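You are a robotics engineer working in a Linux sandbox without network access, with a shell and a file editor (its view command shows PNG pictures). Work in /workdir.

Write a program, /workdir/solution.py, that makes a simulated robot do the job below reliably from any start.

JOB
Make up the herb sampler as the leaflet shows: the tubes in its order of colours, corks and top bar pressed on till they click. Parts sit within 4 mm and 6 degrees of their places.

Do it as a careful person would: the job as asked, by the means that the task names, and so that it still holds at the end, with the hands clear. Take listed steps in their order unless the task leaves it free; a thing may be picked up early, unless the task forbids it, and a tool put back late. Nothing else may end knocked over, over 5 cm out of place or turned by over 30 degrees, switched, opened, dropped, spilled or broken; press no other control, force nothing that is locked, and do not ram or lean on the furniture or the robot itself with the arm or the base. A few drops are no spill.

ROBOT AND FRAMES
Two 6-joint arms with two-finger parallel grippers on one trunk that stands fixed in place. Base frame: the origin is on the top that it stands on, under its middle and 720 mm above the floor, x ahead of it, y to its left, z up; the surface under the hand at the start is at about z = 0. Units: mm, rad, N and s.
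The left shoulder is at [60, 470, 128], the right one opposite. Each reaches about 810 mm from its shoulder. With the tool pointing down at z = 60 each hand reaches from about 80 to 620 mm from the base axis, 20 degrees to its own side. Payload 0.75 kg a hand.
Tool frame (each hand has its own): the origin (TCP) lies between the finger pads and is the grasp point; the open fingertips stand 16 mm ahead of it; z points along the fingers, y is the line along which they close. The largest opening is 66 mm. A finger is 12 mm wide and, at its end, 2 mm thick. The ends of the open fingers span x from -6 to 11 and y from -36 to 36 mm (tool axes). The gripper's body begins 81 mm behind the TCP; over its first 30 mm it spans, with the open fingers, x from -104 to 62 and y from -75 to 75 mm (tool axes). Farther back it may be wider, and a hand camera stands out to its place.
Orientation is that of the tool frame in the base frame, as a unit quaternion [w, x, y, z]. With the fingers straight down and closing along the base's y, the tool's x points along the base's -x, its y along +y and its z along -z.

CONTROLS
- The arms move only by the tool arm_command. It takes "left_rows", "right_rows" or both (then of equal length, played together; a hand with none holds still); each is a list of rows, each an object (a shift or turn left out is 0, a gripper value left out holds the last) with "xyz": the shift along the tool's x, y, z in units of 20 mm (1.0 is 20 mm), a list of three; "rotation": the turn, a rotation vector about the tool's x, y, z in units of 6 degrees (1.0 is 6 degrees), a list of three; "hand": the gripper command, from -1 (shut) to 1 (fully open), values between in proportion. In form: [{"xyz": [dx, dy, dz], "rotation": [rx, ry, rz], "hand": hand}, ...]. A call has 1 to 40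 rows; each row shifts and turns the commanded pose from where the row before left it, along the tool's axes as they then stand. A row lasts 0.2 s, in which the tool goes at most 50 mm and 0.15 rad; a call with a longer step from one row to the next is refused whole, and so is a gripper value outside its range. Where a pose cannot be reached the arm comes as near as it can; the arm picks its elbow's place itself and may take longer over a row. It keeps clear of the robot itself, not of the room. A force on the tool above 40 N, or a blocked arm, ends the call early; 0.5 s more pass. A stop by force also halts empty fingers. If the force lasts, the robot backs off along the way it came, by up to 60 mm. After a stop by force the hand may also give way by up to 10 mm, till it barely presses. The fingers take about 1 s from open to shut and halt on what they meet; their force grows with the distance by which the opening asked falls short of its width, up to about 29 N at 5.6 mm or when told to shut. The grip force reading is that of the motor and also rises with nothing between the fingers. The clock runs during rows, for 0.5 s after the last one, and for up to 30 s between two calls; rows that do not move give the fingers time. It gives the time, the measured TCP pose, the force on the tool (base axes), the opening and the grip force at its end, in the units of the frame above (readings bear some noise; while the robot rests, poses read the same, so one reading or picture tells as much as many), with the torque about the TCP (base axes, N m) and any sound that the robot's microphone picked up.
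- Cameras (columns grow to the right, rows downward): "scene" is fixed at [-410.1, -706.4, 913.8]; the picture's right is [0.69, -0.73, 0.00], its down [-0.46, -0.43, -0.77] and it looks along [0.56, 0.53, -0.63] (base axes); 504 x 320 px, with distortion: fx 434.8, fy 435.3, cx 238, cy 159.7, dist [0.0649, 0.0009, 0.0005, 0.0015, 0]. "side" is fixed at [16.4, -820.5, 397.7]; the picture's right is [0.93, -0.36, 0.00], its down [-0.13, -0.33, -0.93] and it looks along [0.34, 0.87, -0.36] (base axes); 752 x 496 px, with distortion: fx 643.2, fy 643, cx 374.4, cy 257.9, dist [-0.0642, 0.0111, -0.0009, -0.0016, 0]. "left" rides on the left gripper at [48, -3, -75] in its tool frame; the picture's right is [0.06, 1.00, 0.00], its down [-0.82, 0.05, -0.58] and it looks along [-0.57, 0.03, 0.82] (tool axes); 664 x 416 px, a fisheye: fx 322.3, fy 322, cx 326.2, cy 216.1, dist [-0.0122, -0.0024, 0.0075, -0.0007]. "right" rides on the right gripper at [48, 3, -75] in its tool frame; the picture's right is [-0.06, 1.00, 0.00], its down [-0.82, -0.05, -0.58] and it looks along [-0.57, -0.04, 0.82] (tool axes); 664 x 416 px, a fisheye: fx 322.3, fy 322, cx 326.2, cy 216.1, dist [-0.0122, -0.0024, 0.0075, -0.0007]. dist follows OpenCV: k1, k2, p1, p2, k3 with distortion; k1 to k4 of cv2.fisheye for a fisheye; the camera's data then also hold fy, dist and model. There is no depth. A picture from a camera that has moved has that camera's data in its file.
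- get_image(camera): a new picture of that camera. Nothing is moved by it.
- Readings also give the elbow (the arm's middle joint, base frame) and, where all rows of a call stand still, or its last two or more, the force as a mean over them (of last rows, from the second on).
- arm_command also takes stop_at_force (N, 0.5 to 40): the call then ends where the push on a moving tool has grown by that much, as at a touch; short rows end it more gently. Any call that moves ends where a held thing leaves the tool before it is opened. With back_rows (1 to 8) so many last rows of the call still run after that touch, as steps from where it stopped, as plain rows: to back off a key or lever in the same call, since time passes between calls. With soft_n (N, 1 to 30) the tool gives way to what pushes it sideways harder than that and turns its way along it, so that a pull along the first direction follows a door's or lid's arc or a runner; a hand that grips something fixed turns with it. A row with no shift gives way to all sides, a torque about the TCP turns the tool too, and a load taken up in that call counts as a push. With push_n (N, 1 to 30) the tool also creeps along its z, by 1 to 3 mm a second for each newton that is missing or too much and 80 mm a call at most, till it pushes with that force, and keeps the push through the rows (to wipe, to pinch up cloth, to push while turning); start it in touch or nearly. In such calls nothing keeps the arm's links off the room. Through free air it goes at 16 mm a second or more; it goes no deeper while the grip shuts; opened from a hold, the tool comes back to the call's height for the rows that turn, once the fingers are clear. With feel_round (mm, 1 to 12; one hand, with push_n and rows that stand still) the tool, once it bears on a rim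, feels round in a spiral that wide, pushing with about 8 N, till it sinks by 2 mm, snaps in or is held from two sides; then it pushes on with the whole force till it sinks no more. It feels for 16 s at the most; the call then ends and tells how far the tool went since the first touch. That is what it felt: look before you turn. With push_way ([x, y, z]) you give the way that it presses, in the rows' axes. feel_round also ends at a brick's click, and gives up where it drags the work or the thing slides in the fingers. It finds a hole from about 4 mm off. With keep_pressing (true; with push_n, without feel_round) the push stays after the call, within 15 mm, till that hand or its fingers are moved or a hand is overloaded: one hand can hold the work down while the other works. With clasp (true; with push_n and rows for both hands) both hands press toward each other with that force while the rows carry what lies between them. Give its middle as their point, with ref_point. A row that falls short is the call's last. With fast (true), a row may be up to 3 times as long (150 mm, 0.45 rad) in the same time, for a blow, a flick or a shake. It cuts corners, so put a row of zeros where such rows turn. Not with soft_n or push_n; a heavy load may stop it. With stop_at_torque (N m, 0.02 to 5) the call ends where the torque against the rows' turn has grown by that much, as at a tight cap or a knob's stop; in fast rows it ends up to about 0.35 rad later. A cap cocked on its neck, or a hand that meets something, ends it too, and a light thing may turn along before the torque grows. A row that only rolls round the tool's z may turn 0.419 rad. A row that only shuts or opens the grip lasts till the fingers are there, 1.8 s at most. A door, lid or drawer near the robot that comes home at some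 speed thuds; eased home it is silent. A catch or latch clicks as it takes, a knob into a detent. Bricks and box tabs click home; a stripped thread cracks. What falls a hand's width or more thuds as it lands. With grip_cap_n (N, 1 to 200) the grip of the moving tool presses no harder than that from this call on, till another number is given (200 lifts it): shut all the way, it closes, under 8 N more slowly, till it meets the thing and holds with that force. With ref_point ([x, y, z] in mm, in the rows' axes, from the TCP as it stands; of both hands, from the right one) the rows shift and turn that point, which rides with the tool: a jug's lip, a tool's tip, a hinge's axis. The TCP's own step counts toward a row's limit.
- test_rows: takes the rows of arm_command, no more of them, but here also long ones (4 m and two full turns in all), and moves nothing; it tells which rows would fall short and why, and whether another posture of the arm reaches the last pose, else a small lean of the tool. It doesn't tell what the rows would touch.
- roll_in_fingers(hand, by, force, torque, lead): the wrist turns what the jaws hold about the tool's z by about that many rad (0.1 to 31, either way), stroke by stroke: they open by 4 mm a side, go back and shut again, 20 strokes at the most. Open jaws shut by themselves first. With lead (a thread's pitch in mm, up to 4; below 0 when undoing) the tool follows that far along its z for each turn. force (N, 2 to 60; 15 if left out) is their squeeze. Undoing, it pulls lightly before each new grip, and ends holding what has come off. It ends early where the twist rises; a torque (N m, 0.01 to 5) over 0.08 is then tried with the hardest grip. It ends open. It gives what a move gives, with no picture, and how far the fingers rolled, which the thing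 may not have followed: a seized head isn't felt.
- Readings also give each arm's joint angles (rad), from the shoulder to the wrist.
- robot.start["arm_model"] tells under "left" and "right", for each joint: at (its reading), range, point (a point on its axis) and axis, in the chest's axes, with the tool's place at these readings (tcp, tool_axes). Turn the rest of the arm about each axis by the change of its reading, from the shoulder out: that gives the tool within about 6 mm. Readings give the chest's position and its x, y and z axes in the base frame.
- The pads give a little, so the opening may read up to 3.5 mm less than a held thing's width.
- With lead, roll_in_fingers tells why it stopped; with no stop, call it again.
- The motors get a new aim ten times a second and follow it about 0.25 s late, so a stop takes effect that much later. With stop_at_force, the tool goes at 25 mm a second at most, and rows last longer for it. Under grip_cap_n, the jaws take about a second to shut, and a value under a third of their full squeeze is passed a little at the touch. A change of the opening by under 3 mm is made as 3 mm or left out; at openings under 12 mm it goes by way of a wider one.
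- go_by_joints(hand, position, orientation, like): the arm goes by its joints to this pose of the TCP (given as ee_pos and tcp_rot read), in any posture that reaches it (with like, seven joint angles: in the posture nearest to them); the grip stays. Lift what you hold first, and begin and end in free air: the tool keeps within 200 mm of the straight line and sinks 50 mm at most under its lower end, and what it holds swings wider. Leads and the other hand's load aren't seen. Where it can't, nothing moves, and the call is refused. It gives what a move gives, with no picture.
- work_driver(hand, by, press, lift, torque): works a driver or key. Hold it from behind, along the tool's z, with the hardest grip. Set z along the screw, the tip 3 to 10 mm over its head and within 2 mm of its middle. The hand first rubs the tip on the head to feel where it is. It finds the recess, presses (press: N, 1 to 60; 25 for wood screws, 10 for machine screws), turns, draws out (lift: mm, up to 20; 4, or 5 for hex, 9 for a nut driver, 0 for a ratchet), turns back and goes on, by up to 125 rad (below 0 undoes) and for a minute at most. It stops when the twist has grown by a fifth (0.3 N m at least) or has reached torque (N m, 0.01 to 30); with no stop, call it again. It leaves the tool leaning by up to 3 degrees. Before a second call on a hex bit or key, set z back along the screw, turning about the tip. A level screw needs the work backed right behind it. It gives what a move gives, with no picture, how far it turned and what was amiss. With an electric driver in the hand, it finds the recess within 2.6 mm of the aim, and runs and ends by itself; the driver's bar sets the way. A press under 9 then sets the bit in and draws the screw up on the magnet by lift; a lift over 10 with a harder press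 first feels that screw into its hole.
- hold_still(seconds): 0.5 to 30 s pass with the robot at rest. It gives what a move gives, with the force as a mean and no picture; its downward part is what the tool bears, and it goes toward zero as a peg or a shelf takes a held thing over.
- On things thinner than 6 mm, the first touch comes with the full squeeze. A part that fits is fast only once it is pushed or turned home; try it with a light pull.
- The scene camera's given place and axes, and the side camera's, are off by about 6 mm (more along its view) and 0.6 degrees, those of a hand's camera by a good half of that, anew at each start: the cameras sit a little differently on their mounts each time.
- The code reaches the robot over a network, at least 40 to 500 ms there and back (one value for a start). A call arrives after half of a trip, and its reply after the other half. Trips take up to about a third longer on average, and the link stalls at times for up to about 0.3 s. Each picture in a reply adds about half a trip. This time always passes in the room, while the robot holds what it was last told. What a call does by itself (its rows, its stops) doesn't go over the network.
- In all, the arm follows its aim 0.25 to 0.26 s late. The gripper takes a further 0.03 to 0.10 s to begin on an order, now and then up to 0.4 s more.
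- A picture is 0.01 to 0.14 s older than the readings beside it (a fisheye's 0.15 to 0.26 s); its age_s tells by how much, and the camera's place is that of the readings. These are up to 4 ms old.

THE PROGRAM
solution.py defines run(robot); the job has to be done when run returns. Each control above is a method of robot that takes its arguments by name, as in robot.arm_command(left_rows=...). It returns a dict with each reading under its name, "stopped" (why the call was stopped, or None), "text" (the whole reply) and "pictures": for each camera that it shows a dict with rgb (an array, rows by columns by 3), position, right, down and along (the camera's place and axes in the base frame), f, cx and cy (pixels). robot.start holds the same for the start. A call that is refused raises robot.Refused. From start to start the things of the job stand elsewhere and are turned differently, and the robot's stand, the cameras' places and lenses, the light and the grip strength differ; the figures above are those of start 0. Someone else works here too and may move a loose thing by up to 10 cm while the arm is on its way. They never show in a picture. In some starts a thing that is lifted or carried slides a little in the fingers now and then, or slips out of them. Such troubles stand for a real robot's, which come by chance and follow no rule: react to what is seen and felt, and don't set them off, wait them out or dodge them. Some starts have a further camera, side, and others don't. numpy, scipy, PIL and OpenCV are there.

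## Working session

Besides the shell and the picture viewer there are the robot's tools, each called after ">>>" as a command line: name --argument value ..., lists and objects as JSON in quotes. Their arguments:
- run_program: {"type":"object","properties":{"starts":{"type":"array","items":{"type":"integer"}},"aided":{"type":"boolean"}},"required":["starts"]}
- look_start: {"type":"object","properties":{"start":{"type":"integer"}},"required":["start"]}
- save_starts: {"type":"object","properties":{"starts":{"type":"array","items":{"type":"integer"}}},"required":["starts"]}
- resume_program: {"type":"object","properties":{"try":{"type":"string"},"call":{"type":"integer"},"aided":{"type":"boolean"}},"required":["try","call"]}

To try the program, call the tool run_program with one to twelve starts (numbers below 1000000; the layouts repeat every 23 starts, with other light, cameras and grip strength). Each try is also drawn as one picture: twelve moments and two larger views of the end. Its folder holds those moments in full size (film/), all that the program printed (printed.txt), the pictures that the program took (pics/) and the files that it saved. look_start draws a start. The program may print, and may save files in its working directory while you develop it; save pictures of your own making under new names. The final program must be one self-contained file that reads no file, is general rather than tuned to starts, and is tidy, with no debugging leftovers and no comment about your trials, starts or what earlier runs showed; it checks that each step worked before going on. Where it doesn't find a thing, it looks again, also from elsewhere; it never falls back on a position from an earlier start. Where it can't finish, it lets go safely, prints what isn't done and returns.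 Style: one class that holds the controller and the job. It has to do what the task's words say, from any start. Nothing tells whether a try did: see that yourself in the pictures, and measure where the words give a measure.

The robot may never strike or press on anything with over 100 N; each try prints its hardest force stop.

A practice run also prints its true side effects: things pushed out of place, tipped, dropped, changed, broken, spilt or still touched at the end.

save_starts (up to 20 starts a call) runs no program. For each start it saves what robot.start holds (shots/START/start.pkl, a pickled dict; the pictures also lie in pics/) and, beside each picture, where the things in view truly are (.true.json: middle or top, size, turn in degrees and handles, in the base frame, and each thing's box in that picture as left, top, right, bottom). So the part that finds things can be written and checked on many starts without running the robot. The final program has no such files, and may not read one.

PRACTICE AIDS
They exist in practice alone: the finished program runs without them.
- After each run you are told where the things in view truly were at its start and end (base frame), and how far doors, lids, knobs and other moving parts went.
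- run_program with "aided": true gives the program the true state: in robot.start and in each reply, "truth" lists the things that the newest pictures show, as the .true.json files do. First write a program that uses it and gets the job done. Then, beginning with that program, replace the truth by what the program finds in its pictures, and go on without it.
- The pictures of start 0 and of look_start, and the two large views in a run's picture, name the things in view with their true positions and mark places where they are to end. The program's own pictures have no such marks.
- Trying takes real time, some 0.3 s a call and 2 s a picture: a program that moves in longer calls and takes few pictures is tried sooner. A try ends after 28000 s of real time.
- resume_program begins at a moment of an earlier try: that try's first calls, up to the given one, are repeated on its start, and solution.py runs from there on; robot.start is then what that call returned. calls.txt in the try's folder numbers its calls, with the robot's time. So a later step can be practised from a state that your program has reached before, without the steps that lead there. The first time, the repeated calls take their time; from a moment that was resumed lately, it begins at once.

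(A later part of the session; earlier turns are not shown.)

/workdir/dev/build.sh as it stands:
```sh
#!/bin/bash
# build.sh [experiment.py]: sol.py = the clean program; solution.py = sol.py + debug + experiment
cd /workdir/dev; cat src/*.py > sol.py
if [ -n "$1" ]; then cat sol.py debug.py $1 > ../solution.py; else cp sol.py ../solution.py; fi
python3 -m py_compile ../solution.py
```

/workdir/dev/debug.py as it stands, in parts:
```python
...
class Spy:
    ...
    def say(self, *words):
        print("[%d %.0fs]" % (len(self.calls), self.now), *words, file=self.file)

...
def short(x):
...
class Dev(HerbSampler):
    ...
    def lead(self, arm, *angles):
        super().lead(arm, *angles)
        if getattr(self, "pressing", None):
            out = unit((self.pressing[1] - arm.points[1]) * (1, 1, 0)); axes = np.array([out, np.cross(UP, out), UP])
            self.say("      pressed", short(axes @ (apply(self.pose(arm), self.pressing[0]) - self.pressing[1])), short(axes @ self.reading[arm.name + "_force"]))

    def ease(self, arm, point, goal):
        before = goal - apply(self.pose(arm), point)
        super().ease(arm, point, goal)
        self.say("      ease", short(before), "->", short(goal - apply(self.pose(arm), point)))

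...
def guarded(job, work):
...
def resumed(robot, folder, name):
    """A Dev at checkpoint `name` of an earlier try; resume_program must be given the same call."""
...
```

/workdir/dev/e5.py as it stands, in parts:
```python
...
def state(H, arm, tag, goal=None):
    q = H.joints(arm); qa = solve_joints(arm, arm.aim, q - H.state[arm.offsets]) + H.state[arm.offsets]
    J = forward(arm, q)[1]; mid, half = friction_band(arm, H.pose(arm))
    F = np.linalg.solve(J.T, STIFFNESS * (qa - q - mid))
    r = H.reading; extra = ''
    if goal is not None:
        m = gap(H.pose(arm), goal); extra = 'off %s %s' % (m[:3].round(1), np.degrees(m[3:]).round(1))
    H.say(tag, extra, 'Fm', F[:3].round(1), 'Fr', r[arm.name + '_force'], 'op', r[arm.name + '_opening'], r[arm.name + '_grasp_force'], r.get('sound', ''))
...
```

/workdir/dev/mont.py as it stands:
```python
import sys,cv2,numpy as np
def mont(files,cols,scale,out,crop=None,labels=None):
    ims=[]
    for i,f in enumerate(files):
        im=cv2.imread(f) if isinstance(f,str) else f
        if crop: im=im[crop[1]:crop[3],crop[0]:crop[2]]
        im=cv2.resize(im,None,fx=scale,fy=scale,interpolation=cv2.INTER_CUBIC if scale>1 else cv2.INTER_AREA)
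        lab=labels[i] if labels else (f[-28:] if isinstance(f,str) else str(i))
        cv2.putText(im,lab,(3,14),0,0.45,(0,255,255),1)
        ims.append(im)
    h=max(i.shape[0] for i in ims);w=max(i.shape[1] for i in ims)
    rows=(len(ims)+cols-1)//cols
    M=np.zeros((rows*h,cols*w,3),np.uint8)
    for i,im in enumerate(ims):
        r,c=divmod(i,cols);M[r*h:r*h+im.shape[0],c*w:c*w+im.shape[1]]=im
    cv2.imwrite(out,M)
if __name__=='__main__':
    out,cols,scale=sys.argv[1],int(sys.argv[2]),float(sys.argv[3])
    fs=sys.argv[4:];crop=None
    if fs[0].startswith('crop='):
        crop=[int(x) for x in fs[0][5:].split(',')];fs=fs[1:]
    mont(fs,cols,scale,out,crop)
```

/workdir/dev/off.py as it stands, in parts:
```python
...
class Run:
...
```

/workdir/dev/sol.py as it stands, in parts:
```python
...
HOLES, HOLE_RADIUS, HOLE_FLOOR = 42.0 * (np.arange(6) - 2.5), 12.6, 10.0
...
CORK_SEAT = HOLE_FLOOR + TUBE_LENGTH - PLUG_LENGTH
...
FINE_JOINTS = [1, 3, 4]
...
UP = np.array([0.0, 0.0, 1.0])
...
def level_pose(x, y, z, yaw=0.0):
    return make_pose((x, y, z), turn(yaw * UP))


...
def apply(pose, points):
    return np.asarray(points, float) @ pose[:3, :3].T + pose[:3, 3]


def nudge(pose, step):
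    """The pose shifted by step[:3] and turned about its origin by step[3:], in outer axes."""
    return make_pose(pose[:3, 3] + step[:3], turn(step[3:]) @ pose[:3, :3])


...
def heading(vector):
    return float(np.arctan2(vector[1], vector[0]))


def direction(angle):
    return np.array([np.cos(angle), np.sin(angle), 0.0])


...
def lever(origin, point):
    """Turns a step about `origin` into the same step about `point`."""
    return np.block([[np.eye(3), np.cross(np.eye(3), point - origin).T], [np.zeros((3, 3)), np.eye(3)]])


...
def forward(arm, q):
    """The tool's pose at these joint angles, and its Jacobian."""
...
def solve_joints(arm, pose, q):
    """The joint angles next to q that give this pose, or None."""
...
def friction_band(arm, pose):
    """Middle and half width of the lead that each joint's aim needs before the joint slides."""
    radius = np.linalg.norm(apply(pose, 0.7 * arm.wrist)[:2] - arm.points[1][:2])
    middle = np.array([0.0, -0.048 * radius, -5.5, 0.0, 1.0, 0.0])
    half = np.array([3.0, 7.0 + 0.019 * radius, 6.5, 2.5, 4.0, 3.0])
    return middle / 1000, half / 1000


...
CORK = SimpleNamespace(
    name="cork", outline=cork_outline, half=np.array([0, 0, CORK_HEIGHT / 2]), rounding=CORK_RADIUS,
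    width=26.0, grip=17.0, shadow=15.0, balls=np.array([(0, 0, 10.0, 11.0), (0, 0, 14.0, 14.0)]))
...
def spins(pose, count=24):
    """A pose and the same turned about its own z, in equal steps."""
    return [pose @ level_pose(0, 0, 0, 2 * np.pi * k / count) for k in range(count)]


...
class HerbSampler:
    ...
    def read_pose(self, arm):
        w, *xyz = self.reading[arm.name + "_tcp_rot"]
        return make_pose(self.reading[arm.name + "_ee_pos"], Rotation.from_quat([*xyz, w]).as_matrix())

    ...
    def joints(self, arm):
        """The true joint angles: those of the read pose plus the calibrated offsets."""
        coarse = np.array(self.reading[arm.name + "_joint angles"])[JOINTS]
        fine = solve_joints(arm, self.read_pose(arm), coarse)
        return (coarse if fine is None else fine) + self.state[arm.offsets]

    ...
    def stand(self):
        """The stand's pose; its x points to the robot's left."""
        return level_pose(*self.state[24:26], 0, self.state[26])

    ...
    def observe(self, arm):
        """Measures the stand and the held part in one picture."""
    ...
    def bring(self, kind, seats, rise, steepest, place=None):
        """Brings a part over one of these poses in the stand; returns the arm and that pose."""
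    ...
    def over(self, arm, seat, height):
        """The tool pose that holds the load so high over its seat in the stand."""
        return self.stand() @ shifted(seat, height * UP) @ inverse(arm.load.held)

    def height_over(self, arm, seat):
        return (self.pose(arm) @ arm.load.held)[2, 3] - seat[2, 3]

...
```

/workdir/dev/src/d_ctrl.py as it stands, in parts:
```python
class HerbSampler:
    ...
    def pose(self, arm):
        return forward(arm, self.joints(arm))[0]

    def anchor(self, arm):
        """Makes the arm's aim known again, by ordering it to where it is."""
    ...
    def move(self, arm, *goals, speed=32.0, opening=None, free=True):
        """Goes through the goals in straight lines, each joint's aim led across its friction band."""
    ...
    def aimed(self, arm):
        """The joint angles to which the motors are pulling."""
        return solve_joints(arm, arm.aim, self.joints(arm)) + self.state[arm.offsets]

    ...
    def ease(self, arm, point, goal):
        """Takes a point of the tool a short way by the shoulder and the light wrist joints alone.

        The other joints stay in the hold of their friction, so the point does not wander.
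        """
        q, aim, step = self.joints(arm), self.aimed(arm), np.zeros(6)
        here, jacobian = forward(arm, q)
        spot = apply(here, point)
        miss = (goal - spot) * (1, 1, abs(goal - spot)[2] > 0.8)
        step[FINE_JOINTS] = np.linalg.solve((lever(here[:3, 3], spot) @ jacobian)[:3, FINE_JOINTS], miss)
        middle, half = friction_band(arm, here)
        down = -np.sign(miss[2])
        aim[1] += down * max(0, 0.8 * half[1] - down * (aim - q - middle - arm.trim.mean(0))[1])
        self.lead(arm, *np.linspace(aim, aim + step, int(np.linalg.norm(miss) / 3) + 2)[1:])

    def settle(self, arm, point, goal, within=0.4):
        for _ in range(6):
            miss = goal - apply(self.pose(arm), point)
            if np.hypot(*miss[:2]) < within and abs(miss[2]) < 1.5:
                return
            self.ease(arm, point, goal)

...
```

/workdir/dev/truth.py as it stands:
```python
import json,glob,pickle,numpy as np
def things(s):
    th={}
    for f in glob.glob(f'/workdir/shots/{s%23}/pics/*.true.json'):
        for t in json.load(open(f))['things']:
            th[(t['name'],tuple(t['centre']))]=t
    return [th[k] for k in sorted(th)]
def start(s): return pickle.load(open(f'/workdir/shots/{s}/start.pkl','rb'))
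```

>>> resume_program --try "012_start3" --call 173

```text
start 3: the program ran to its end; ended at 519 s after 165 calls; force stops 0; side effects: none; picture: runs/013_start3/film.png
truly, at the start (base frame, mm): teak tube stand middle [334.0, 14.0, 73.0], turned -87.0 degrees; moringa tube middle [350.0, 377.0, 61.0], turned -90.0 degrees; roselle tube middle [290.0, 377.0, 61.0], turned -90.0 degrees; lemongrass tube middle [350.0, 261.0, 61.0], turned -90.0 degrees; blue pea tube middle [290.0, 319.0, 61.0], turned -90.0 degrees; turmeric tube middle [290.0, 261.0, 61.0], turned -90.0 degrees; basil tube middle [350.0, 319.0, 61.0], turned -90.0 degrees; cork middle [294.0, -189.0, 18.0], turned 22.0 degrees; cork middle [340.0, -263.0, 18.0], turned -68.0 degrees; cork middle [313.0, -329.0, 18.0], turned -135.0 degrees; cork middle [365.0, -197.0, 18.0], turned 89.0 degrees; cork middle [408.0, -281.0, 12.0], turned 60.0 degrees; cork middle [378.0, -354.0, 13.0], turned -22.0 degrees; top bar middle [441.0, 43.0, 8.0], turned -89.0 degrees; small parts board middle [333.0, -252.0, 3.0], turned -91.0 degrees; filling block middle [320.0, 319.0, 13.0], turned -90.0 degrees
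truly, at the end (base frame, mm): teak tube stand middle [334.0, 14.0, 73.0], turned -87.0 degrees; moringa tube middle [328.0, 119.0, 65.0], turned -144.0 degrees; roselle tube middle [331.0, 77.0, 65.0], turned -125.0 degrees; lemongrass tube middle [333.0, 35.0, 65.0], turned -111.0 degrees; blue pea tube middle [335.0, -6.0, 65.0], turned -128.0 degrees; turmeric tube middle [337.0, -49.0, 65.0], turned -89.0 degrees; basil tube middle [340.0, -90.0, 65.0], turned -120.0 degrees; cork middle [335.0, -6.0, 121.0], turned 5.0 degrees; cork middle [340.0, -90.0, 121.0], turned -41.0 degrees; cork middle [313.0, -329.0, 18.0], turned -135.0 degrees; cork middle [337.0, -49.0, 121.0], turned 111.0 degrees; cork middle [333.0, 35.0, 121.0], turned 94.0 degrees; cork middle [378.0, -354.0, 13.0], turned -22.0 degrees; top bar middle [441.0, 43.0, 8.0], turned -89.0 degrees; filling block middle [319.0, 319.0, 13.0], turned -90.0 degrees; sampler leaflet middle [589.0, -36.0, 133.0], turned -88.0 degrees
```

```bash
cd /workdir/runs && cat 013_start3/log.txt | grep -vE "track|CHECK|opening|carry|locate" | cut -c1-120 | sed 's/^\[[0-9]* [0-9]*s\] //' | head -130
```

```text
> put_cork 2
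> take cork([292.9, -188.5, 13.0] t0) plan(R [80, 18, 0] c7)
      ease [0.1, 1.5, 0.4] -> [0.5, -0.3, -0.4]
> insert R [-21.0, 0.0, 109.0] 11.00
    load v11 fit(29 0.74) [-0.4, -0.0, 0.2][-0.2, -0.3, 0.1]
    load v14 fit(32 0.80) [0.3, 0.1, -0.2][-0.1, 1.0, 0.0]
      ease [0.3, 2.0, -3.9] -> [-0.5, 0.1, -2.1]
      ease [-0.5, 0.1, -2.1] -> [-0.3, -0.8, -0.7]
      ease [-0.3, -0.8, -0.7] -> [-0.1, -0.7, -0.1]
      ease [-0.1, -0.7, -0.1] -> [-0.1, -0.7, -0.0]
      ease [-0.1, -0.7, -0.0] -> [0.3, 0.5, 0.3]
      ease [0.3, 0.5, 0.3] -> [0.3, 0.5, 0.3]
      ease [0.3, 0.5, -7.7] -> [-0.5, 0.1, -4.8]
      ease [-0.5, 0.1, -10.8] -> [-0.9, -1.0, -9.6]
    height_over R [-21.0, 0.0, 109.0] -> 9.65
    load v25 fit(33 0.77) [0.4, -0.1, -0.3][0.1, 3.6, -0.0]
    load v28 fit(34 0.79) [0.4, 0.0, -0.3][-0.4, 1.2, 0.2]
      ease [-0.4, 0.2, -2.7] -> [-0.6, 0.0, -1.1]
      ease [-0.6, 0.0, -1.1] -> [0.1, -0.4, -0.1]
      ease [0.1, -0.4, -8.1] -> [-0.1, -0.7, -2.2]
      ease [-0.1, -0.7, -8.2] -> [0.4, -0.3, -1.4]
    height_over R [-21.0, 0.0, 109.0] -> 1.42
> let_go R
    measure v37 cork [-21.0, 0.0, 109.0] 2 2 4 0.05 0.05 0.00 -> [-0.3, 1.1, 1.1][-0.6, 0.2, -0.0]
> thumb R [-21.00 0 131.80]
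      ease [-0.7, 1.3, -6.0] -> [-0.7, -0.1, -2.3]
      ease [-0.7, -0.1, -2.3] -> [-0.2, -0.5, -2.0]
      ease [-0.2, -0.5, -2.0] -> [0.9, -0.7, 1.8]
      ease [0.9, -0.7, 1.8] -> [0.8, -0.3, 1.8]
      ease [0.8, -0.3, 1.8] -> [-0.7, 0.7, 1.4]
      ease [-0.7, 0.7, 1.4] -> [0.1, 0.3, 1.2]
      ease [0.1, 0.3, -9.8] -> [0.5, -1.3, -6.3]
    touch [-19.7, 0.5, 135.1] lean 17
      pressed [-1.4, -0.4, -0.4] [-8.5, -0.8, 6.9]
      pressed [-1.8, -0.4, -0.6] [1.5, -0.3, 14.6]
SOUND heard: snap
      pressed [-3.4, -0.7, -1.8] [14.1, -0.5, 24.8]
      pressed [-3.1, -0.4, 0.3] [-6.7, -0.1, -4.6]
> put_cork 1
> take cork([364.2, -196.3, 13.0] t0) plan(R [42, 10, 0] c5)
> insert R [-63.0, 0.0, 109.0] 11.00
    load v61 fit(30 0.86) [-0.7, -0.2, 0.1][0.3, -1.1, -0.0]
    load v64 fit(31 0.89) [0.1, -0.0, -0.3][0.1, -0.1, -0.0]
      ease [0.8, -0.5, -5.7] -> [0.4, -0.6, -5.2]
      ease [0.4, -0.6, -5.2] -> [0.7, -0.2, 1.4]
      ease [0.7, -0.2, 1.4] -> [-1.0, 1.3, 1.4]
      ease [-1.0, 1.3, 1.4] -> [-0.2, 0.8, 0.9]
      ease [-0.2, 0.8, 0.9] -> [-0.4, 0.6, 0.5]
      ease [-0.4, 0.6, 0.5] -> [0.3, -1.4, -0.2]
      ease [0.3, -1.4, -8.2] -> [0.6, -1.4, -4.8]
      ease [0.6, -1.4, -10.8] -> [-0.5, 0.5, -1.4]
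    height_over R [-63.0, 0.0, 109.0] -> 1.44
> let_go R
    measure v77 cork [-63.0, 0.0, 109.0] 2 2 4 0.05 0.05 0.00 -> [0.1, -0.0, 1.3][-0.7, 0.7, 0.0]
> thumb R [-63.00 0 131.80]
      ease [-0.8, -0.3, -6.1] -> [0.3, -0.3, -3.6]
      ease [0.3, -0.3, -3.6] -> [0.4, 0.2, 1.2]
      ease [0.4, 0.2, -9.8] -> [0.4, -0.2, -5.5]
    touch [-62.8, 0.4, 134.3] lean 9
      pressed [-0.3, -0.0, -0.2] [-0.0, -0.7, 9.5]
      pressed [-0.8, -0.5, -0.1] [2.3, -0.2, 14.7]
      pressed [-1.5, -0.3, -0.4] [3.5, 0.0, 18.0]
SOUND heard: snap
      pressed [-2.6, 0.2, -1.5] [-2.7, -0.0, 21.0]
      pressed [-1.8, 0.4, -0.7] [1.4, 0.4, -1.8]
> put_cork 0
> take cork([339.1, -263.7, 14.8] t1) plan(R [36, 10, 0] c6)
> insert R [-105.0, 0.0, 109.0] 11.00
    load v98 fit(29 0.81) [-0.8, -0.2, 0.3][0.1, -0.7, -0.0]
    load v101 fit(32 0.89) [-0.0, -0.0, -0.3][-0.0, -0.6, 0.0]
      ease [0.5, -0.0, -4.2] -> [0.1, 0.0, -3.5]
      ease [0.1, 0.0, -3.5] -> [-0.3, -0.1, -0.8]
      ease [-0.3, -0.1, -8.8] -> [-0.2, -0.2, 0.2]
      ease [-0.2, -0.2, -5.8] -> [0.3, 0.5, -1.1]
    height_over R [-105.0, 0.0, 109.0] -> 1.13
> let_go R
    measure v110 cork [-105.0, 0.0, 109.0] 2 2 4 0.05 0.05 0.00 -> [0.1, 0.3, 1.1][-0.3, 0.7, -0.0]
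> thumb R [-105.00 0 131.80]
      ease [-1.4, -0.3, -5.8] -> [-0.5, -0.6, -3.4]
      ease [-0.5, -0.6, -3.4] -> [0.4, 0.6, 2.1]
      ease [0.4, 0.6, 2.1] -> [1.3, 0.3, 2.0]
      ease [1.3, 0.3, 2.0] -> [0.8, 0.3, 1.7]
      ease [0.8, 0.3, 1.7] -> [-1.0, -0.5, 0.3]
      ease [-1.0, -0.5, 0.3] -> [-0.8, -0.4, -1.3]
      ease [-0.8, -0.4, -12.3] -> [0.2, 0.3, -5.2]
    touch [-105.3, 0.2, 134.0] lean 8
      pressed [-0.6, -0.0, -0.3] [2.3, -0.4, 9.5]
      pressed [-1.2, 0.1, -0.6] [-1.4, -0.8, 13.0]
      pressed [-1.8, 0.2, -0.6] [10.1, -0.9, 23.0]
      pressed [-3.1, 0.3, -0.9] [-2.5, 1.0, 18.1]
SOUND heard: snap
      pressed [-3.1, 0.6, -1.5] [8.8, 0.7, 30.8]
      pressed [-2.7, 1.2, -0.9] [-4.8, -0.9, -4.4]
> put_cork 3
> take cork([407.3, -281.5, 8.2] t1) plan(R [28, 18, 0] c7)
      ease [-1.0, -1.7, -0.4] -> [1.4, 0.3, 0.3]
      ease [1.4, 0.3, 0.3] -> [0.0, 0.0, -0.1]
> insert R [21.0, 0.0, 109.0] 11.00
    load v138 fit(33 0.87) [-0.5, -0.0, -0.2][-0.1, -1.4, 0.0]
    load v141 fit(32 0.80) [0.5, 0.0, -0.5][-0.2, 1.3, 0.1]
      ease [0.9, 1.1, -7.7] -> [-0.2, -0.8, -7.6]
      ease [-0.2, -0.8, -7.6] -> [0.4, 0.3, 2.7]
      ease [0.4, 0.3, 2.7] -> [0.3, 0.5, 2.2]
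      ease [0.3, 0.5, 2.2] -> [-0.0, -0.1, -0.5]
      ease [-0.0, -0.1, -8.5] -> [-1.5, -1.4, -4.8]
      ease [-1.5, -1.4, -10.8] -> [-0.3, -0.2, -1.1]
    height_over R [21.0, 0.0, 109.0] -> 1.09
> let_go R
    measure v152 cork [21.0, 0.0, 109.0] 2 2 4 0.05 0.05 0.00 -> [0.0, 0.5, 1.0][0.1, 0.3, 0.0]
> thumb R [21.00 0 131.80]
      ease [-0.2, 0.5, -4.8] -> [0.6, 0.7, -4.1]
      ease [0.6, 0.7, -4.1] -> [0.4, 0.1, -2.0]
      ease [0.4, 0.1, -2.0] -> [0.0, -0.6, -1.3]
      ease [0.0, -0.6, -12.3] -> [-0.4, -1.1, -6.0]
    touch [22.1, -0.5, 134.8] lean 17
      pressed [-1.6, -0.2, -0.1] [-9.8, 0.1, 6.5]
      pressed [-2.0, -0.0, -0.3] [0.9, 0.8, 13.4]
      pressed [-2.6, -0.2, -0.6] [11.9, -0.3, 23.6]
SOUND heard: snap
      pressed [-3.1, 0.0, -1.5] [10.6, 0.5, 27.1]
      pressed [-2.4, -0.6, -0.3] [2.5, 0.2, -2.3]
```

```bash
cd /workdir/dev && cat > t44.py <<'E'
from off import *
R=Run('013_start3');H=R.H
cp=pickle.load(open('/workdir/runs/012_start3/cp_173.pkl','rb'));H.right.aim=cp['arms'][1]['aim'];arm=H.right;H.state[:]=0
np.set_printoptions(linewidth=200,suppress=True,formatter={'float':lambda x:'%6.1f'%x})
for i,c in enumerate(R.L['calls']):
    if not isinstance(c[2],dict) or c[0]=='get_image': continue
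    q0=H.joints(arm);H.reading=c[2];q1=H.joints(arm)
    a0=solve_joints(arm,arm.aim,q1);n=0
    if c[0]=='arm_command' and 'right_rows' in c[1]:
        n=len(c[1]['right_rows'])
        for r in c[1]['right_rows']:
            arm.aim=nudge(arm.aim,(np.array([np.array(r['xyz'])*20,np.radians(np.array(r['rotation'])*6)])@arm.aim[:3,:3].T).ravel())
    a1=solve_joints(arm,arm.aim,q1);m,h=friction_band(arm,H.read_pose(arm))
    if 12<=i<=22 or 62<=i<=72 or 111<=i<=121 or 139<=i<=147: print(i,c[0][:4],n,'daim',(a1-a0)*1000,'dq',(q1-q0)*1000,'lead',(a1-q1-m)*1000)
E
python3 t44.py
```

```text
12 hold 0 daim [   0.0    0.0    0.0    0.0    0.0    0.0] dq [   1.1   -0.5    0.3   -3.3   -1.2    2.6] lead [  -0.7    0.9   -3.3    4.0   -5.7   -4.6]
14 arm_ 3 daim [  -0.0   21.7   -0.0    3.9   -8.8   -0.0] dq [  -0.5    5.6   -2.1    3.1   -7.0   -1.6] lead [  -0.1   17.1   -1.2    4.7   -7.4   -3.1]
15 arm_ 2 daim [   0.0    3.9    0.0    2.2    0.6    0.0] dq [   0.4    2.7    0.7    1.9   -4.2   -0.2] lead [  -0.6   18.4   -1.9    5.0   -2.6   -2.9]
16 arm_ 2 daim [   0.0   -0.5    0.0   -0.8    4.1    0.0] dq [   0.2   -0.4    2.7   -0.0   -2.3    0.2] lead [  -0.8   18.3   -4.6    4.3    3.8   -3.1]
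17 arm_ 2 daim [   0.0   -0.4    0.0   -1.4    3.2    0.0] dq [   0.0    0.0    0.3    0.0   -0.3   -0.0] lead [  -0.8   17.9   -4.8    2.9    7.2   -3.0]
18 arm_ 2 daim [   0.0   -0.4    0.0   -1.4    3.2    0.0] dq [  -0.2    1.4   -2.7   -1.2    8.6    1.4] lead [  -0.7   16.2   -2.2    2.7    1.8   -4.4]
19 arm_ 2 daim [   0.0    0.3    0.0    0.1   -2.4    0.0] dq [   0.0    0.0    0.0    0.0    0.0    0.0] lead [  -0.7   16.4   -2.2    2.9   -0.6   -4.4]
20 arm_ 4 daim [   0.0   14.7   -0.0    0.1   -2.7    0.0] dq [   0.3    6.8   -1.9   -2.7   -1.1   -0.8] lead [  -1.0   24.5   -0.3    5.7   -2.2   -3.6]
21 arm_ 5 daim [   0.0   20.2    0.0    2.1    0.0    0.0] dq [  -0.5    4.1   -2.3    2.1   -2.6   -1.2] lead [  -0.4   40.6    2.1    5.6    0.4   -2.5]
22 arm_ 7 daim [   0.2  -74.2    6.7   -4.8   -8.1   -0.3] dq [  -0.2  -27.6    6.1   -0.0   -5.7   -0.3] lead [  -0.1   -6.2    2.7    0.8   -1.9   -2.4]
62 hold 0 daim [   0.0    0.0    0.0    0.0    0.0    0.0] dq [  -0.0   -0.1   -0.6   -0.0    0.6    0.0] lead [  -3.1    0.5    0.1    0.3   -4.0    1.0]
64 arm_ 3 daim [  -0.0   24.4    0.0   -4.1   -0.1   -0.0] dq [   1.1   -1.0    3.4   -3.7   -5.3    1.5] lead [  -4.1   25.9   -3.3   -0.1    1.2   -0.5]
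65 arm_ 3 daim [   0.0   10.2   -0.0   -2.9    1.3    0.0] dq [  -0.1   12.9    0.1    0.3    2.2   -0.3] lead [  -4.1   23.3   -3.4   -3.3    0.3   -0.2]
66 arm_ 2 daim [   0.0  -38.2    0.0   -3.0   -1.1    0.0] dq [  -0.4   -1.1    1.6   -9.0   -0.8   -0.6] lead [  -3.6  -13.8   -5.0    2.7    0.1    0.4]
67 arm_ 2 daim [   0.0   -2.6    0.0    7.0   -2.1    0.0] dq [  -0.2   -0.3   -1.2    4.6    1.7   -0.9] lead [  -3.4  -16.2   -3.9    5.1   -3.6    1.3]
68 arm_ 2 daim [   0.0   -1.6    0.0    2.9   -2.4    0.0] dq [   0.4   -0.7   -0.1   -0.9   -1.0    0.6] lead [  -3.8  -17.1   -3.7    8.9   -5.0    0.8]
69 arm_ 2 daim [   0.0    0.1    0.0    2.8   -1.2    0.0] dq [  -0.4   -0.5   -0.8    8.2   -4.7    4.3] lead [  -3.4  -16.6   -2.9    3.5   -1.5   -3.5]
70 arm_ 4 daim [   0.0   46.3    0.0   -4.5    4.1   -0.0] dq [   0.2    5.8    1.5    0.5   -0.9    1.0] lead [  -3.7   23.9   -4.3   -1.6    3.5   -4.6]
71 arm_ 5 daim [   0.0   21.2   -0.0   -5.6    2.8    0.0] dq [  -0.7   19.8   -2.5   -7.2    5.6   -1.3] lead [  -2.9   25.4   -1.9   -0.1    0.6   -3.3]
72 arm_ 5 daim [   1.4  -24.6   -0.0    1.1   -2.5    1.1] dq [   0.1   -0.6    0.6   -0.0   -0.0    0.1] lead [  -1.6    1.4   -2.5    1.0   -1.8   -2.2]
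111 hold 0 daim [   0.0    0.0    0.0    0.0    0.0    0.0] dq [  -0.5   -0.3    1.1    1.0   -3.4   -0.8] lead [  -1.9   -2.7    2.0    4.2   -1.8   -0.1]
113 arm_ 4 daim [  -0.0   27.2   -0.0    4.3    6.1   -0.0] dq [   0.7    3.8    1.8    2.7   -0.3    0.1] lead [  -2.6   20.6    0.2    5.8    4.6   -0.2]
114 arm_ 3 daim [   0.0    7.1   -0.0    0.1    4.0    0.0] dq [   0.1   10.8    0.9   -0.2    6.3    1.0] lead [  -2.7   17.0   -0.7    6.0    2.3   -1.2]
115 arm_ 2 daim [   0.0  -33.7    0.0    0.0   -3.4    0.0] dq [  -0.7    0.1   -0.5    5.7    2.3   -1.9] lead [  -2.0  -16.8   -0.2    0.4   -3.5    0.7]
116 arm_ 2 daim [   0.0   -4.0    0.0   -4.0   -5.1    0.0] dq [  -0.5   -0.3   -0.4   -0.8   -1.1   -0.3] lead [  -1.5  -20.4    0.2   -2.8   -7.4    1.0]
117 arm_ 2 daim [   0.0   -3.4    0.0   -2.0   -3.5    0.0] dq [   0.0   -1.5   -1.6   -4.5   -6.0    0.1] lead [  -1.5  -22.4    1.8   -0.3   -5.0    1.0]
118 arm_ 2 daim [   0.0   -0.3    0.0    2.4    4.5    0.0] dq [   1.1   -3.9    0.8   -2.2   -0.6    3.4] lead [  -2.6  -18.7    1.0    4.3    0.1   -2.4]
119 arm_ 6 daim [   0.0   57.0    0.0    2.0    5.4    0.0] dq [  -0.4   13.2    2.2    2.9    3.5   -2.0] lead [  -2.2   25.1   -1.3    3.5    2.0   -0.4]
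120 arm_ 4 daim [   0.0    2.9    7.1   -0.0    3.3    0.0] dq [  -0.9    0.6   -0.1    2.0    3.2   -1.3] lead [  -1.2   27.5    5.9    1.5    2.1    1.0]
121 arm_ 4 daim [   0.0    9.4    7.1   -0.0    3.3    0.0] dq [   1.7    0.7   -0.3   -3.0    3.2    2.4] lead [  -2.9   36.2   13.3    4.6    2.2   -1.4]
139 hold 0 daim [   0.0    0.0    0.0    0.0    0.0    0.0] dq [   0.1    0.4   -1.4   -0.0    1.0    0.1] lead [  -4.8    7.6   -7.9    5.1    0.6   -0.2]
141 arm_ 4 daim [  -0.0   20.8    0.0   -1.3   -6.4   -0.0] dq [   0.0    1.1    0.2   -0.3  -10.4   -1.1] lead [  -4.8   27.4   -8.2    4.0    4.6    0.9]
142 arm_ 4 daim [   0.0   12.8   -0.0   -1.1    3.7    0.0] dq [   0.3   18.0   -1.0   -0.9    6.4    1.4] lead [  -5.1   22.3   -7.2    3.8    1.9   -0.5]
143 arm_ 2 daim [   0.0  -40.0    0.0   -1.1   -1.8    0.0] dq [  -0.4   -0.6   -0.6    0.1    1.2   -0.3] lead [  -4.8  -17.0   -6.5    2.6   -1.2   -0.1]
144 arm_ 2 daim [   0.0   -3.7    0.0   -0.2   -2.5    0.0] dq [   0.1   -1.3   -6.0   -0.3    2.8    0.2] lead [  -4.8  -19.4   -0.5    2.6   -6.5   -0.3]
145 arm_ 4 daim [   0.0   48.6    0.0   -0.1    0.3   -0.0] dq [  -0.9    6.6    1.3   -0.7   -9.6   -0.9] lead [  -3.9   22.7   -1.8    3.2    3.4    0.6]
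146 arm_ 5 daim [   0.0   18.0   -0.0    2.9    8.1    0.0] dq [   1.5   15.6    1.3   -2.0    4.8    1.1] lead [  -5.5   25.1   -3.1    8.1    6.6   -0.5]
147 arm_ 5 daim [   2.5  -24.4    0.7   -5.5   -8.1   -1.7] dq [   2.2    0.8   -2.1   -4.3    3.5    4.0] lead [  -5.2   -0.1   -0.2    7.0   -4.9   -6.1]
```

```bash
cd /workdir/dev && python3 - <<'E'
s=open('src/d_ctrl.py').read()
s=s.replace("def ease(self, arm, point, goal):","def ease(self, arm, point, goal, wobble=0.0):")
a=s.index("        q, aim, step = self.joints(arm), self.aimed(arm), np.zeros(6)");b=s.index("    def settle(")
s=s[:a]+'''        q, aim = self.joints(arm), self.aimed(arm)
        here, jacobian = forward(arm, q)
        spot = apply(here, point)
        miss = (goal - spot) * (1, 1, abs(goal - spot)[2] > 0.8)
        middle, half = friction_band(arm, here)
        down = -np.sign(miss[2])
        aim[1] += down * max(0, half[1] - down * (aim - q - middle - arm.trim.mean(0))[1])
        path = np.linspace(0 * miss, miss, int(np.linalg.norm(miss) / (0.7 if wobble else 3)) + 2)[1:]
        path[:-1] += wobble * np.array([direction(1.2 * k) for k in range(len(path))])[1:]
        steps = np.zeros((len(path), 6))
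        steps[:, FINE_JOINTS] = np.linalg.solve((lever(here[:3, 3], spot) @ jacobian)[:3, FINE_JOINTS], path.T).T
        self.lead(arm, *(aim + steps))

'''+s[b:]
open('src/d_ctrl.py','w').write(s)
s=open('debug.py').read()
s=s.replace("def ease(self, arm, point, goal):","def ease(self, arm, point, goal, *more):").replace("super().ease(arm, point, goal)","super().ease(arm, point, goal, *more)")
open('debug.py','w').write(s)
E
cat > e21.py <<'E'

def run(robot):
    seed = os.getcwd().split("start")[-1].split("_")[0]
    H = resumed(robot, "/workdir/runs/012_start" + seed, {"3": 173, "9": 179, "0": 191}[seed])
    def work():
        n = 0
        for radius in (0, 1.5, 3):
          for angle in (0, 90, 180, 270):
            for wobble in (0.01, 2.0):
                arm, seat = H.bring(CORK, spins(level_pose(HOLES[2], 0, CORK_SEAT)), 30, 0.48) if n == 0 else (arm, seat)
                n += 1
                depth = 11
                H.move(arm, H.over(arm, seat, depth + 8), speed=8, free=False)
                H.observe(arm)
                out = heading(H.pose(arm)[:3, 3] - arm.points[1])
                foot, mouth = arm.load.held[:3, 3], apply(H.stand(), seat[:3, 3] + (0, 0, depth)) + radius * direction(out + np.radians(angle))
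                H.settle(arm, foot, mouth + 4 * UP, 0.7)
                m = apply(H.pose(arm), foot) - mouth
                H.ease(arm, foot, mouth - 12 * UP, wobble)
                H.say("RESULT", radius, angle, wobble, "start", short(m), "height %.1f" % H.height_over(arm, seat), "tilt %.1f" % np.degrees(np.arctan2(arm.load.held[0, 2], -arm.load.held[2, 2])))
    guarded(H, work)
E
./build.sh e21.py
```

```text
(no output)
```

>>> resume_program --try "012_start3" --call 173

```text
start 3: the program ran to its end; ended at 584 s after 174 calls; force stops 0; side effects: cork is still touched; picture: runs/014_start3/film.png
truly, at the start (base frame, mm): teak tube stand middle [334.0, 14.0, 73.0], turned -87.0 degrees; moringa tube middle [350.0, 377.0, 61.0], turned -90.0 degrees; roselle tube middle [290.0, 377.0, 61.0], turned -90.0 degrees; lemongrass tube middle [350.0, 261.0, 61.0], turned -90.0 degrees; blue pea tube middle [290.0, 319.0, 61.0], turned -90.0 degrees; turmeric tube middle [290.0, 261.0, 61.0], turned -90.0 degrees; basil tube middle [350.0, 319.0, 61.0], turned -90.0 degrees; cork middle [294.0, -189.0, 18.0], turned 22.0 degrees; cork middle [340.0, -263.0, 18.0], turned -68.0 degrees; cork middle [313.0, -329.0, 18.0], turned -135.0 degrees; cork middle [365.0, -197.0, 18.0], turned 89.0 degrees; cork middle [408.0, -281.0, 12.0], turned 60.0 degrees; cork middle [378.0, -354.0, 13.0], turned -22.0 degrees; top bar middle [441.0, 43.0, 8.0], turned -89.0 degrees; small parts board middle [333.0, -252.0, 3.0], turned -91.0 degrees; filling block middle [320.0, 319.0, 13.0], turned -90.0 degrees
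truly, at the end (base frame, mm): teak tube stand middle [334.0, 14.0, 73.0], turned -87.0 degrees; moringa tube middle [328.0, 119.0, 65.0], turned -144.0 degrees; roselle tube middle [331.0, 77.0, 65.0], turned -125.0 degrees; lemongrass tube middle [333.0, 36.0, 65.0], turned -112.0 degrees; blue pea tube middle [336.0, -6.0, 65.0], turned -127.0 degrees; turmeric tube middle [337.0, -48.0, 65.0], turned -89.0 degrees; basil tube middle [340.0, -90.0, 65.0], turned -120.0 degrees; cork middle [340.0, -5.0, 131.0], turned 3.0 degrees; cork middle [340.0, -263.0, 18.0], turned -68.0 degrees; cork middle [313.0, -329.0, 18.0], turned -135.0 degrees; cork middle [365.0, -197.0, 18.0], turned 89.0 degrees; cork middle [408.0, -281.0, 12.0], turned 60.0 degrees; cork middle [378.0, -354.0, 13.0], turned -22.0 degrees; top bar middle [441.0, 43.0, 8.0], turned -89.0 degrees; filling block middle [319.0, 319.0, 13.0], turned -90.0 degrees; sampler leaflet middle [589.0, -36.0, 133.0], turned -88.0 degrees
```

```bash
cd /workdir/runs && grep RESULT 014_start3/log.txt | cut -c1-120
```

```text
[14 319s] RESULT 0 0 0.01 start [-0.5, 0.3, 4.2] height 1.6 tilt -19.2
[21 331s] RESULT 0 0 2.0 start [-0.1, 0.1, 4.6] height 10.5 tilt -17.8
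[27 341s] RESULT 0 90 0.01 start [-0.3, -0.1, 4.9] height 1.1 tilt -18.7
[31 350s] RESULT 0 90 2.0 start [-0.6, 0.3, 2.9] height 10.2 tilt -17.7
[38 361s] RESULT 0 180 0.01 start [-0.2, 0.6, 4.6] height 1.3 tilt -19.5
[43 370s] RESULT 0 180 2.0 start [-0.4, -0.2, 2.9] height 10.4 tilt -19.3
[49 381s] RESULT 0 270 0.01 start [-0.3, -0.3, 3.6] height 2.2 tilt -20.3
[55 391s] RESULT 0 270 2.0 start [-0.3, -0.4, 3.3] height 10.8 tilt -21.9
[61 402s] RESULT 1.5 0 0.01 start [0.3, 0.6, 4.8] height 10.8 tilt -24.6
[70 416s] RESULT 1.5 0 2.0 start [0.0, 0.2, 4.7] height 10.5 tilt -23.7
[77 427s] RESULT 1.5 90 0.01 start [-0.4, 0.4, 4.6] height 11.1 tilt -29.0
[84 439s] RESULT 1.5 90 2.0 start [-0.0, 0.5, 5.1] height 11.4 tilt -28.7
[92 452s] RESULT 1.5 180 0.01 start [0.5, -0.1, 5.1] height 10.8 tilt -29.0
[99 463s] RESULT 1.5 180 2.0 start [0.0, 0.4, 5.2] height 9.7 tilt -29.9
[107 476s] RESULT 1.5 270 0.01 start [0.1, 0.7, 4.1] height 9.7 tilt -34.7
[117 490s] RESULT 1.5 270 2.0 start [0.3, -2.3, 1.6] height 11.0 tilt -36.2
[125 503s] RESULT 3 0 0.01 start [0.1, 0.7, 3.9] height 11.4 tilt -37.1
[133 516s] RESULT 3 0 2.0 start [-0.6, -0.3, 3.8] height 2.2 tilt -37.1
[143 531s] RESULT 3 90 0.01 start [-1.0, -0.6, 3.5] height 11.7 tilt -37.4
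[149 541s] RESULT 3 90 2.0 start [-0.2, -0.3, 3.7] height 11.4 tilt -37.5
[154 551s] RESULT 3 180 0.01 start [-0.7, 0.2, 5.0] height 11.8 tilt -40.5
[159 560s] RESULT 3 180 2.0 start [-0.2, -0.6, 2.7] height 11.4 tilt -40.8
[167 572s] RESULT 3 270 0.01 start [0.2, -0.1, 3.5] height 10.7 tilt -41.4
[174 584s] RESULT 3 270 2.0 start [-0.1, 0.5, 3.0] height 11.0 tilt -41.4
```

```bash
cd /workdir/dev && python3 - <<'E'
s=open('src/d_ctrl.py').read()
s=s.replace("def ease(self, arm, point, goal, wobble=0.0):","def ease(self, arm, point, goal):")
a=s.index("        path = np.linspace(0 * miss");b=s.index("    def settle(")
s=s[:a]+'''        step = np.zeros(6)
        step[FINE_JOINTS] = np.linalg.solve((lever(here[:3, 3], spot) @ jacobian)[:3, FINE_JOINTS], miss)
        self.lead(arm, *np.linspace(aim, aim + step, int(np.linalg.norm(miss) / 2) + 2)[1:])

    def wring(self, arm, point, angle):
        """Twists the tool to and fro about the upright through a point of it, without ceasing to push."""
        aim = self.aimed(arm)
        here, jacobian = forward(arm, self.joints(arm))
        link = lever(here[:3, 3], apply(here, point)) @ jacobian
        step = np.zeros(6)
        step[3:] = np.linalg.solve(link[[0, 1, 5], 3:], (0, 0, angle))
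        self.lead(arm, *(aim + part * step for part in (1, 0, -1, 0) * 2))

'''+s[b:]
open('src/d_ctrl.py','w').write(s)
E
cat > e21.py <<'E'

def run(robot):
    seed = os.getcwd().split("start")[-1].split("_")[0]
    H = resumed(robot, "/workdir/runs/012_start" + seed, {"3": 173, "9": 179, "0": 191}[seed])
    def work():
        arm, seat = H.bring(CORK, spins(level_pose(HOLES[2], 0, CORK_SEAT)), 30, 0.48)
        held0 = arm.load.held
        for radius, how in ((1.4, "wring"), (2.2, "wring"), (2.2, "feel")):
            for angle in (0, 90, 180, 270):
                depth = 11
                H.move(arm, H.over(arm, seat, depth + 8), speed=8, free=False)
                H.observe(arm)
                out = heading(H.pose(arm)[:3, 3] - arm.points[1])
                foot, mouth = arm.load.held[:3, 3], apply(H.stand(), seat[:3, 3] + (0, 0, depth)) + radius * direction(out + np.radians(angle))
                H.settle(arm, foot, mouth + 4 * UP, 0.7)
                H.ease(arm, foot, mouth - 5 * UP)
                track = [apply(H.pose(arm), foot) - mouth]
                if how == "wring":
                  for k in range(3):
                    H.wring(arm, foot, 0.13)
                    track.append(apply(H.pose(arm), foot) - mouth)
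                    H.ease(arm, foot, apply(H.pose(arm), foot) - 2.5 * UP)
                    if H.height_over(arm, seat) < 6: break
                  if H.height_over(arm, seat) < 8: H.ease(arm, foot, apply(H.pose(arm), foot) * (1, 1, 0) + 108 * UP)
                else:
                    H.reading = H.robot.arm_command(right_rows=[{}] * 3, push_n=6, feel_round=4, push_way=(-H.read_pose(arm)[2, :3]).tolist())
                    H.say(H.reading["text"].split("\n")[0][:300], [l for l in H.reading["text"].split("\n") if "feel" in l or "felt" in l])
                    track.append(apply(H.pose(arm), foot) - mouth)
                    H.anchor(arm)
                H.say("RESULT", how, radius, angle, *map(short, track), "height %.1f" % H.height_over(arm, seat), "tilt %.1f" % np.degrees(np.arctan2(arm.load.held[0, 2], -arm.load.held[2, 2])))
    guarded(H, work)
E
./build.sh e21.py
```

```text
(no output)
```

>>> resume_program --try "012_start3" --call 173

```text
start 3: the program ran to its end; ended at 519 s after 132 calls; force stops 0; side effects: cork is still touched; picture: runs/015_start3/film.png
truly, at the start (base frame, mm): teak tube stand middle [334.0, 14.0, 73.0], turned -87.0 degrees; moringa tube middle [350.0, 377.0, 61.0], turned -90.0 degrees; roselle tube middle [290.0, 377.0, 61.0], turned -90.0 degrees; lemongrass tube middle [350.0, 261.0, 61.0], turned -90.0 degrees; blue pea tube middle [290.0, 319.0, 61.0], turned -90.0 degrees; turmeric tube middle [290.0, 261.0, 61.0], turned -90.0 degrees; basil tube middle [350.0, 319.0, 61.0], turned -90.0 degrees; cork middle [294.0, -189.0, 18.0], turned 22.0 degrees; cork middle [340.0, -263.0, 18.0], turned -68.0 degrees; cork middle [313.0, -329.0, 18.0], turned -135.0 degrees; cork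 middle [365.0, -197.0, 18.0], turned 89.0 degrees; cork middle [408.0, -281.0, 12.0], turned 60.0 degrees; cork middle [378.0, -354.0, 13.0], turned -22.0 degrees; top bar middle [441.0, 43.0, 8.0], turned -89.0 degrees; small parts board middle [333.0, -252.0, 3.0], turned -91.0 degrees; filling block middle [320.0, 319.0, 13.0], turned -90.0 degrees
truly, at the end (base frame, mm): teak tube stand middle [334.0, 14.0, 73.0], turned -87.0 degrees; moringa tube middle [328.0, 119.0, 65.0], turned -144.0 degrees; roselle tube middle [331.0, 77.0, 65.0], turned -125.0 degrees; lemongrass tube middle [333.0, 36.0, 65.0], turned -112.0 degrees; blue pea tube middle [337.0, -8.0, 65.0], turned -119.0 degrees; turmeric tube middle [337.0, -48.0, 65.0], turned -89.0 degrees; basil tube middle [340.0, -90.0, 65.0], turned -120.0 degrees; cork middle [341.0, -8.0, 122.0], turned 1.0 degrees; cork middle [340.0, -263.0, 18.0], turned -68.0 degrees; cork middle [313.0, -329.0, 18.0], turned -135.0 degrees; cork middle [365.0, -197.0, 18.0], turned 89.0 degrees; cork middle [408.0, -281.0, 12.0], turned 60.0 degrees; cork middle [378.0, -354.0, 13.0], turned -22.0 degrees; top bar middle [441.0, 43.0, 8.0], turned -89.0 degrees; filling block middle [319.0, 319.0, 13.0], turned -90.0 degrees; sampler leaflet middle [589.0, -36.0, 133.0], turned -88.0 degrees
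```

```bash
cd /workdir/runs && grep -E "RESULT|fe[el]l|felt|STOP|Error|REFUS" 015_start3/log.txt | cut -c1-420
```

```text
[21 324s] RESULT wring 1.4 0 [-1.8, -0.9, -6.6] [-1.3, -0.7, -6.7] height 1.6 tilt -20.8
[33 339s] RESULT wring 1.4 90 [0.7, -0.4, -4.5] [0.5, -0.3, -5.4] height 1.3 tilt -20.3
[45 355s] RESULT wring 1.4 180 [-0.3, 0.9, -0.1] [-0.2, 2.1, -3.4] [-0.5, 1.3, -7.6] height 1.4 tilt -19.8
[54 367s] RESULT wring 1.4 270 [0.3, 0.1, 0.1] [0.3, -1.3, -7.0] height 1.6 tilt -20.5
[66 385s] RESULT wring 2.2 0 [1.4, 1.9, -0.2] [2.1, 2.5, -0.1] [3.4, 2.7, -0.2] [3.3, 3.7, -0.2] height 10.8 tilt -19.9
[74 395s] RESULT wring 2.2 90 [0.6, 0.2, 0.1] [1.0, 0.4, -4.8] height 1.5 tilt -19.8
[87 413s] RESULT wring 2.2 180 [0.4, 0.7, -0.2] [1.2, 1.2, -0.1] [0.6, 0.0, -9.4] height 1.4 tilt -19.6
[102 433s] RESULT wring 2.2 270 [0.6, 1.2, -0.2] [0.5, 1.6, -0.3] [-0.3, 0.9, -9.5] height 1.0 tilt -19.8
[108 456s] RESULT feel 2.2 0 [-1.1, -0.9, -7.7] [3.8, -2.2, -10.8] height 0.4 tilt -18.6
[116 476s] STOPPED arm_command stopped in row 3 (right hand): it sank and bears again, or is held from two sides; the commanded pose is now the measured one
[117 477s] RESULT feel 2.2 90 [-0.0, 0.8, -0.6] [7.1, -1.9, -7.1] height 4.0 tilt -22.4
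[123 492s] STOPPED arm_command stopped in row 3 (right hand): it sank and bears again, or is held from two sides; the commanded pose is now the measured one
[124 493s] RESULT feel 2.2 180 [0.6, 0.6, -0.6] [-0.1, 7.0, -6.9] height 4.2 tilt -27.8
[132 519s] RESULT feel 2.2 270 [1.5, 2.2, -0.1] [3.7, -0.5, -10.2] height 1.1 tilt -40.9
```

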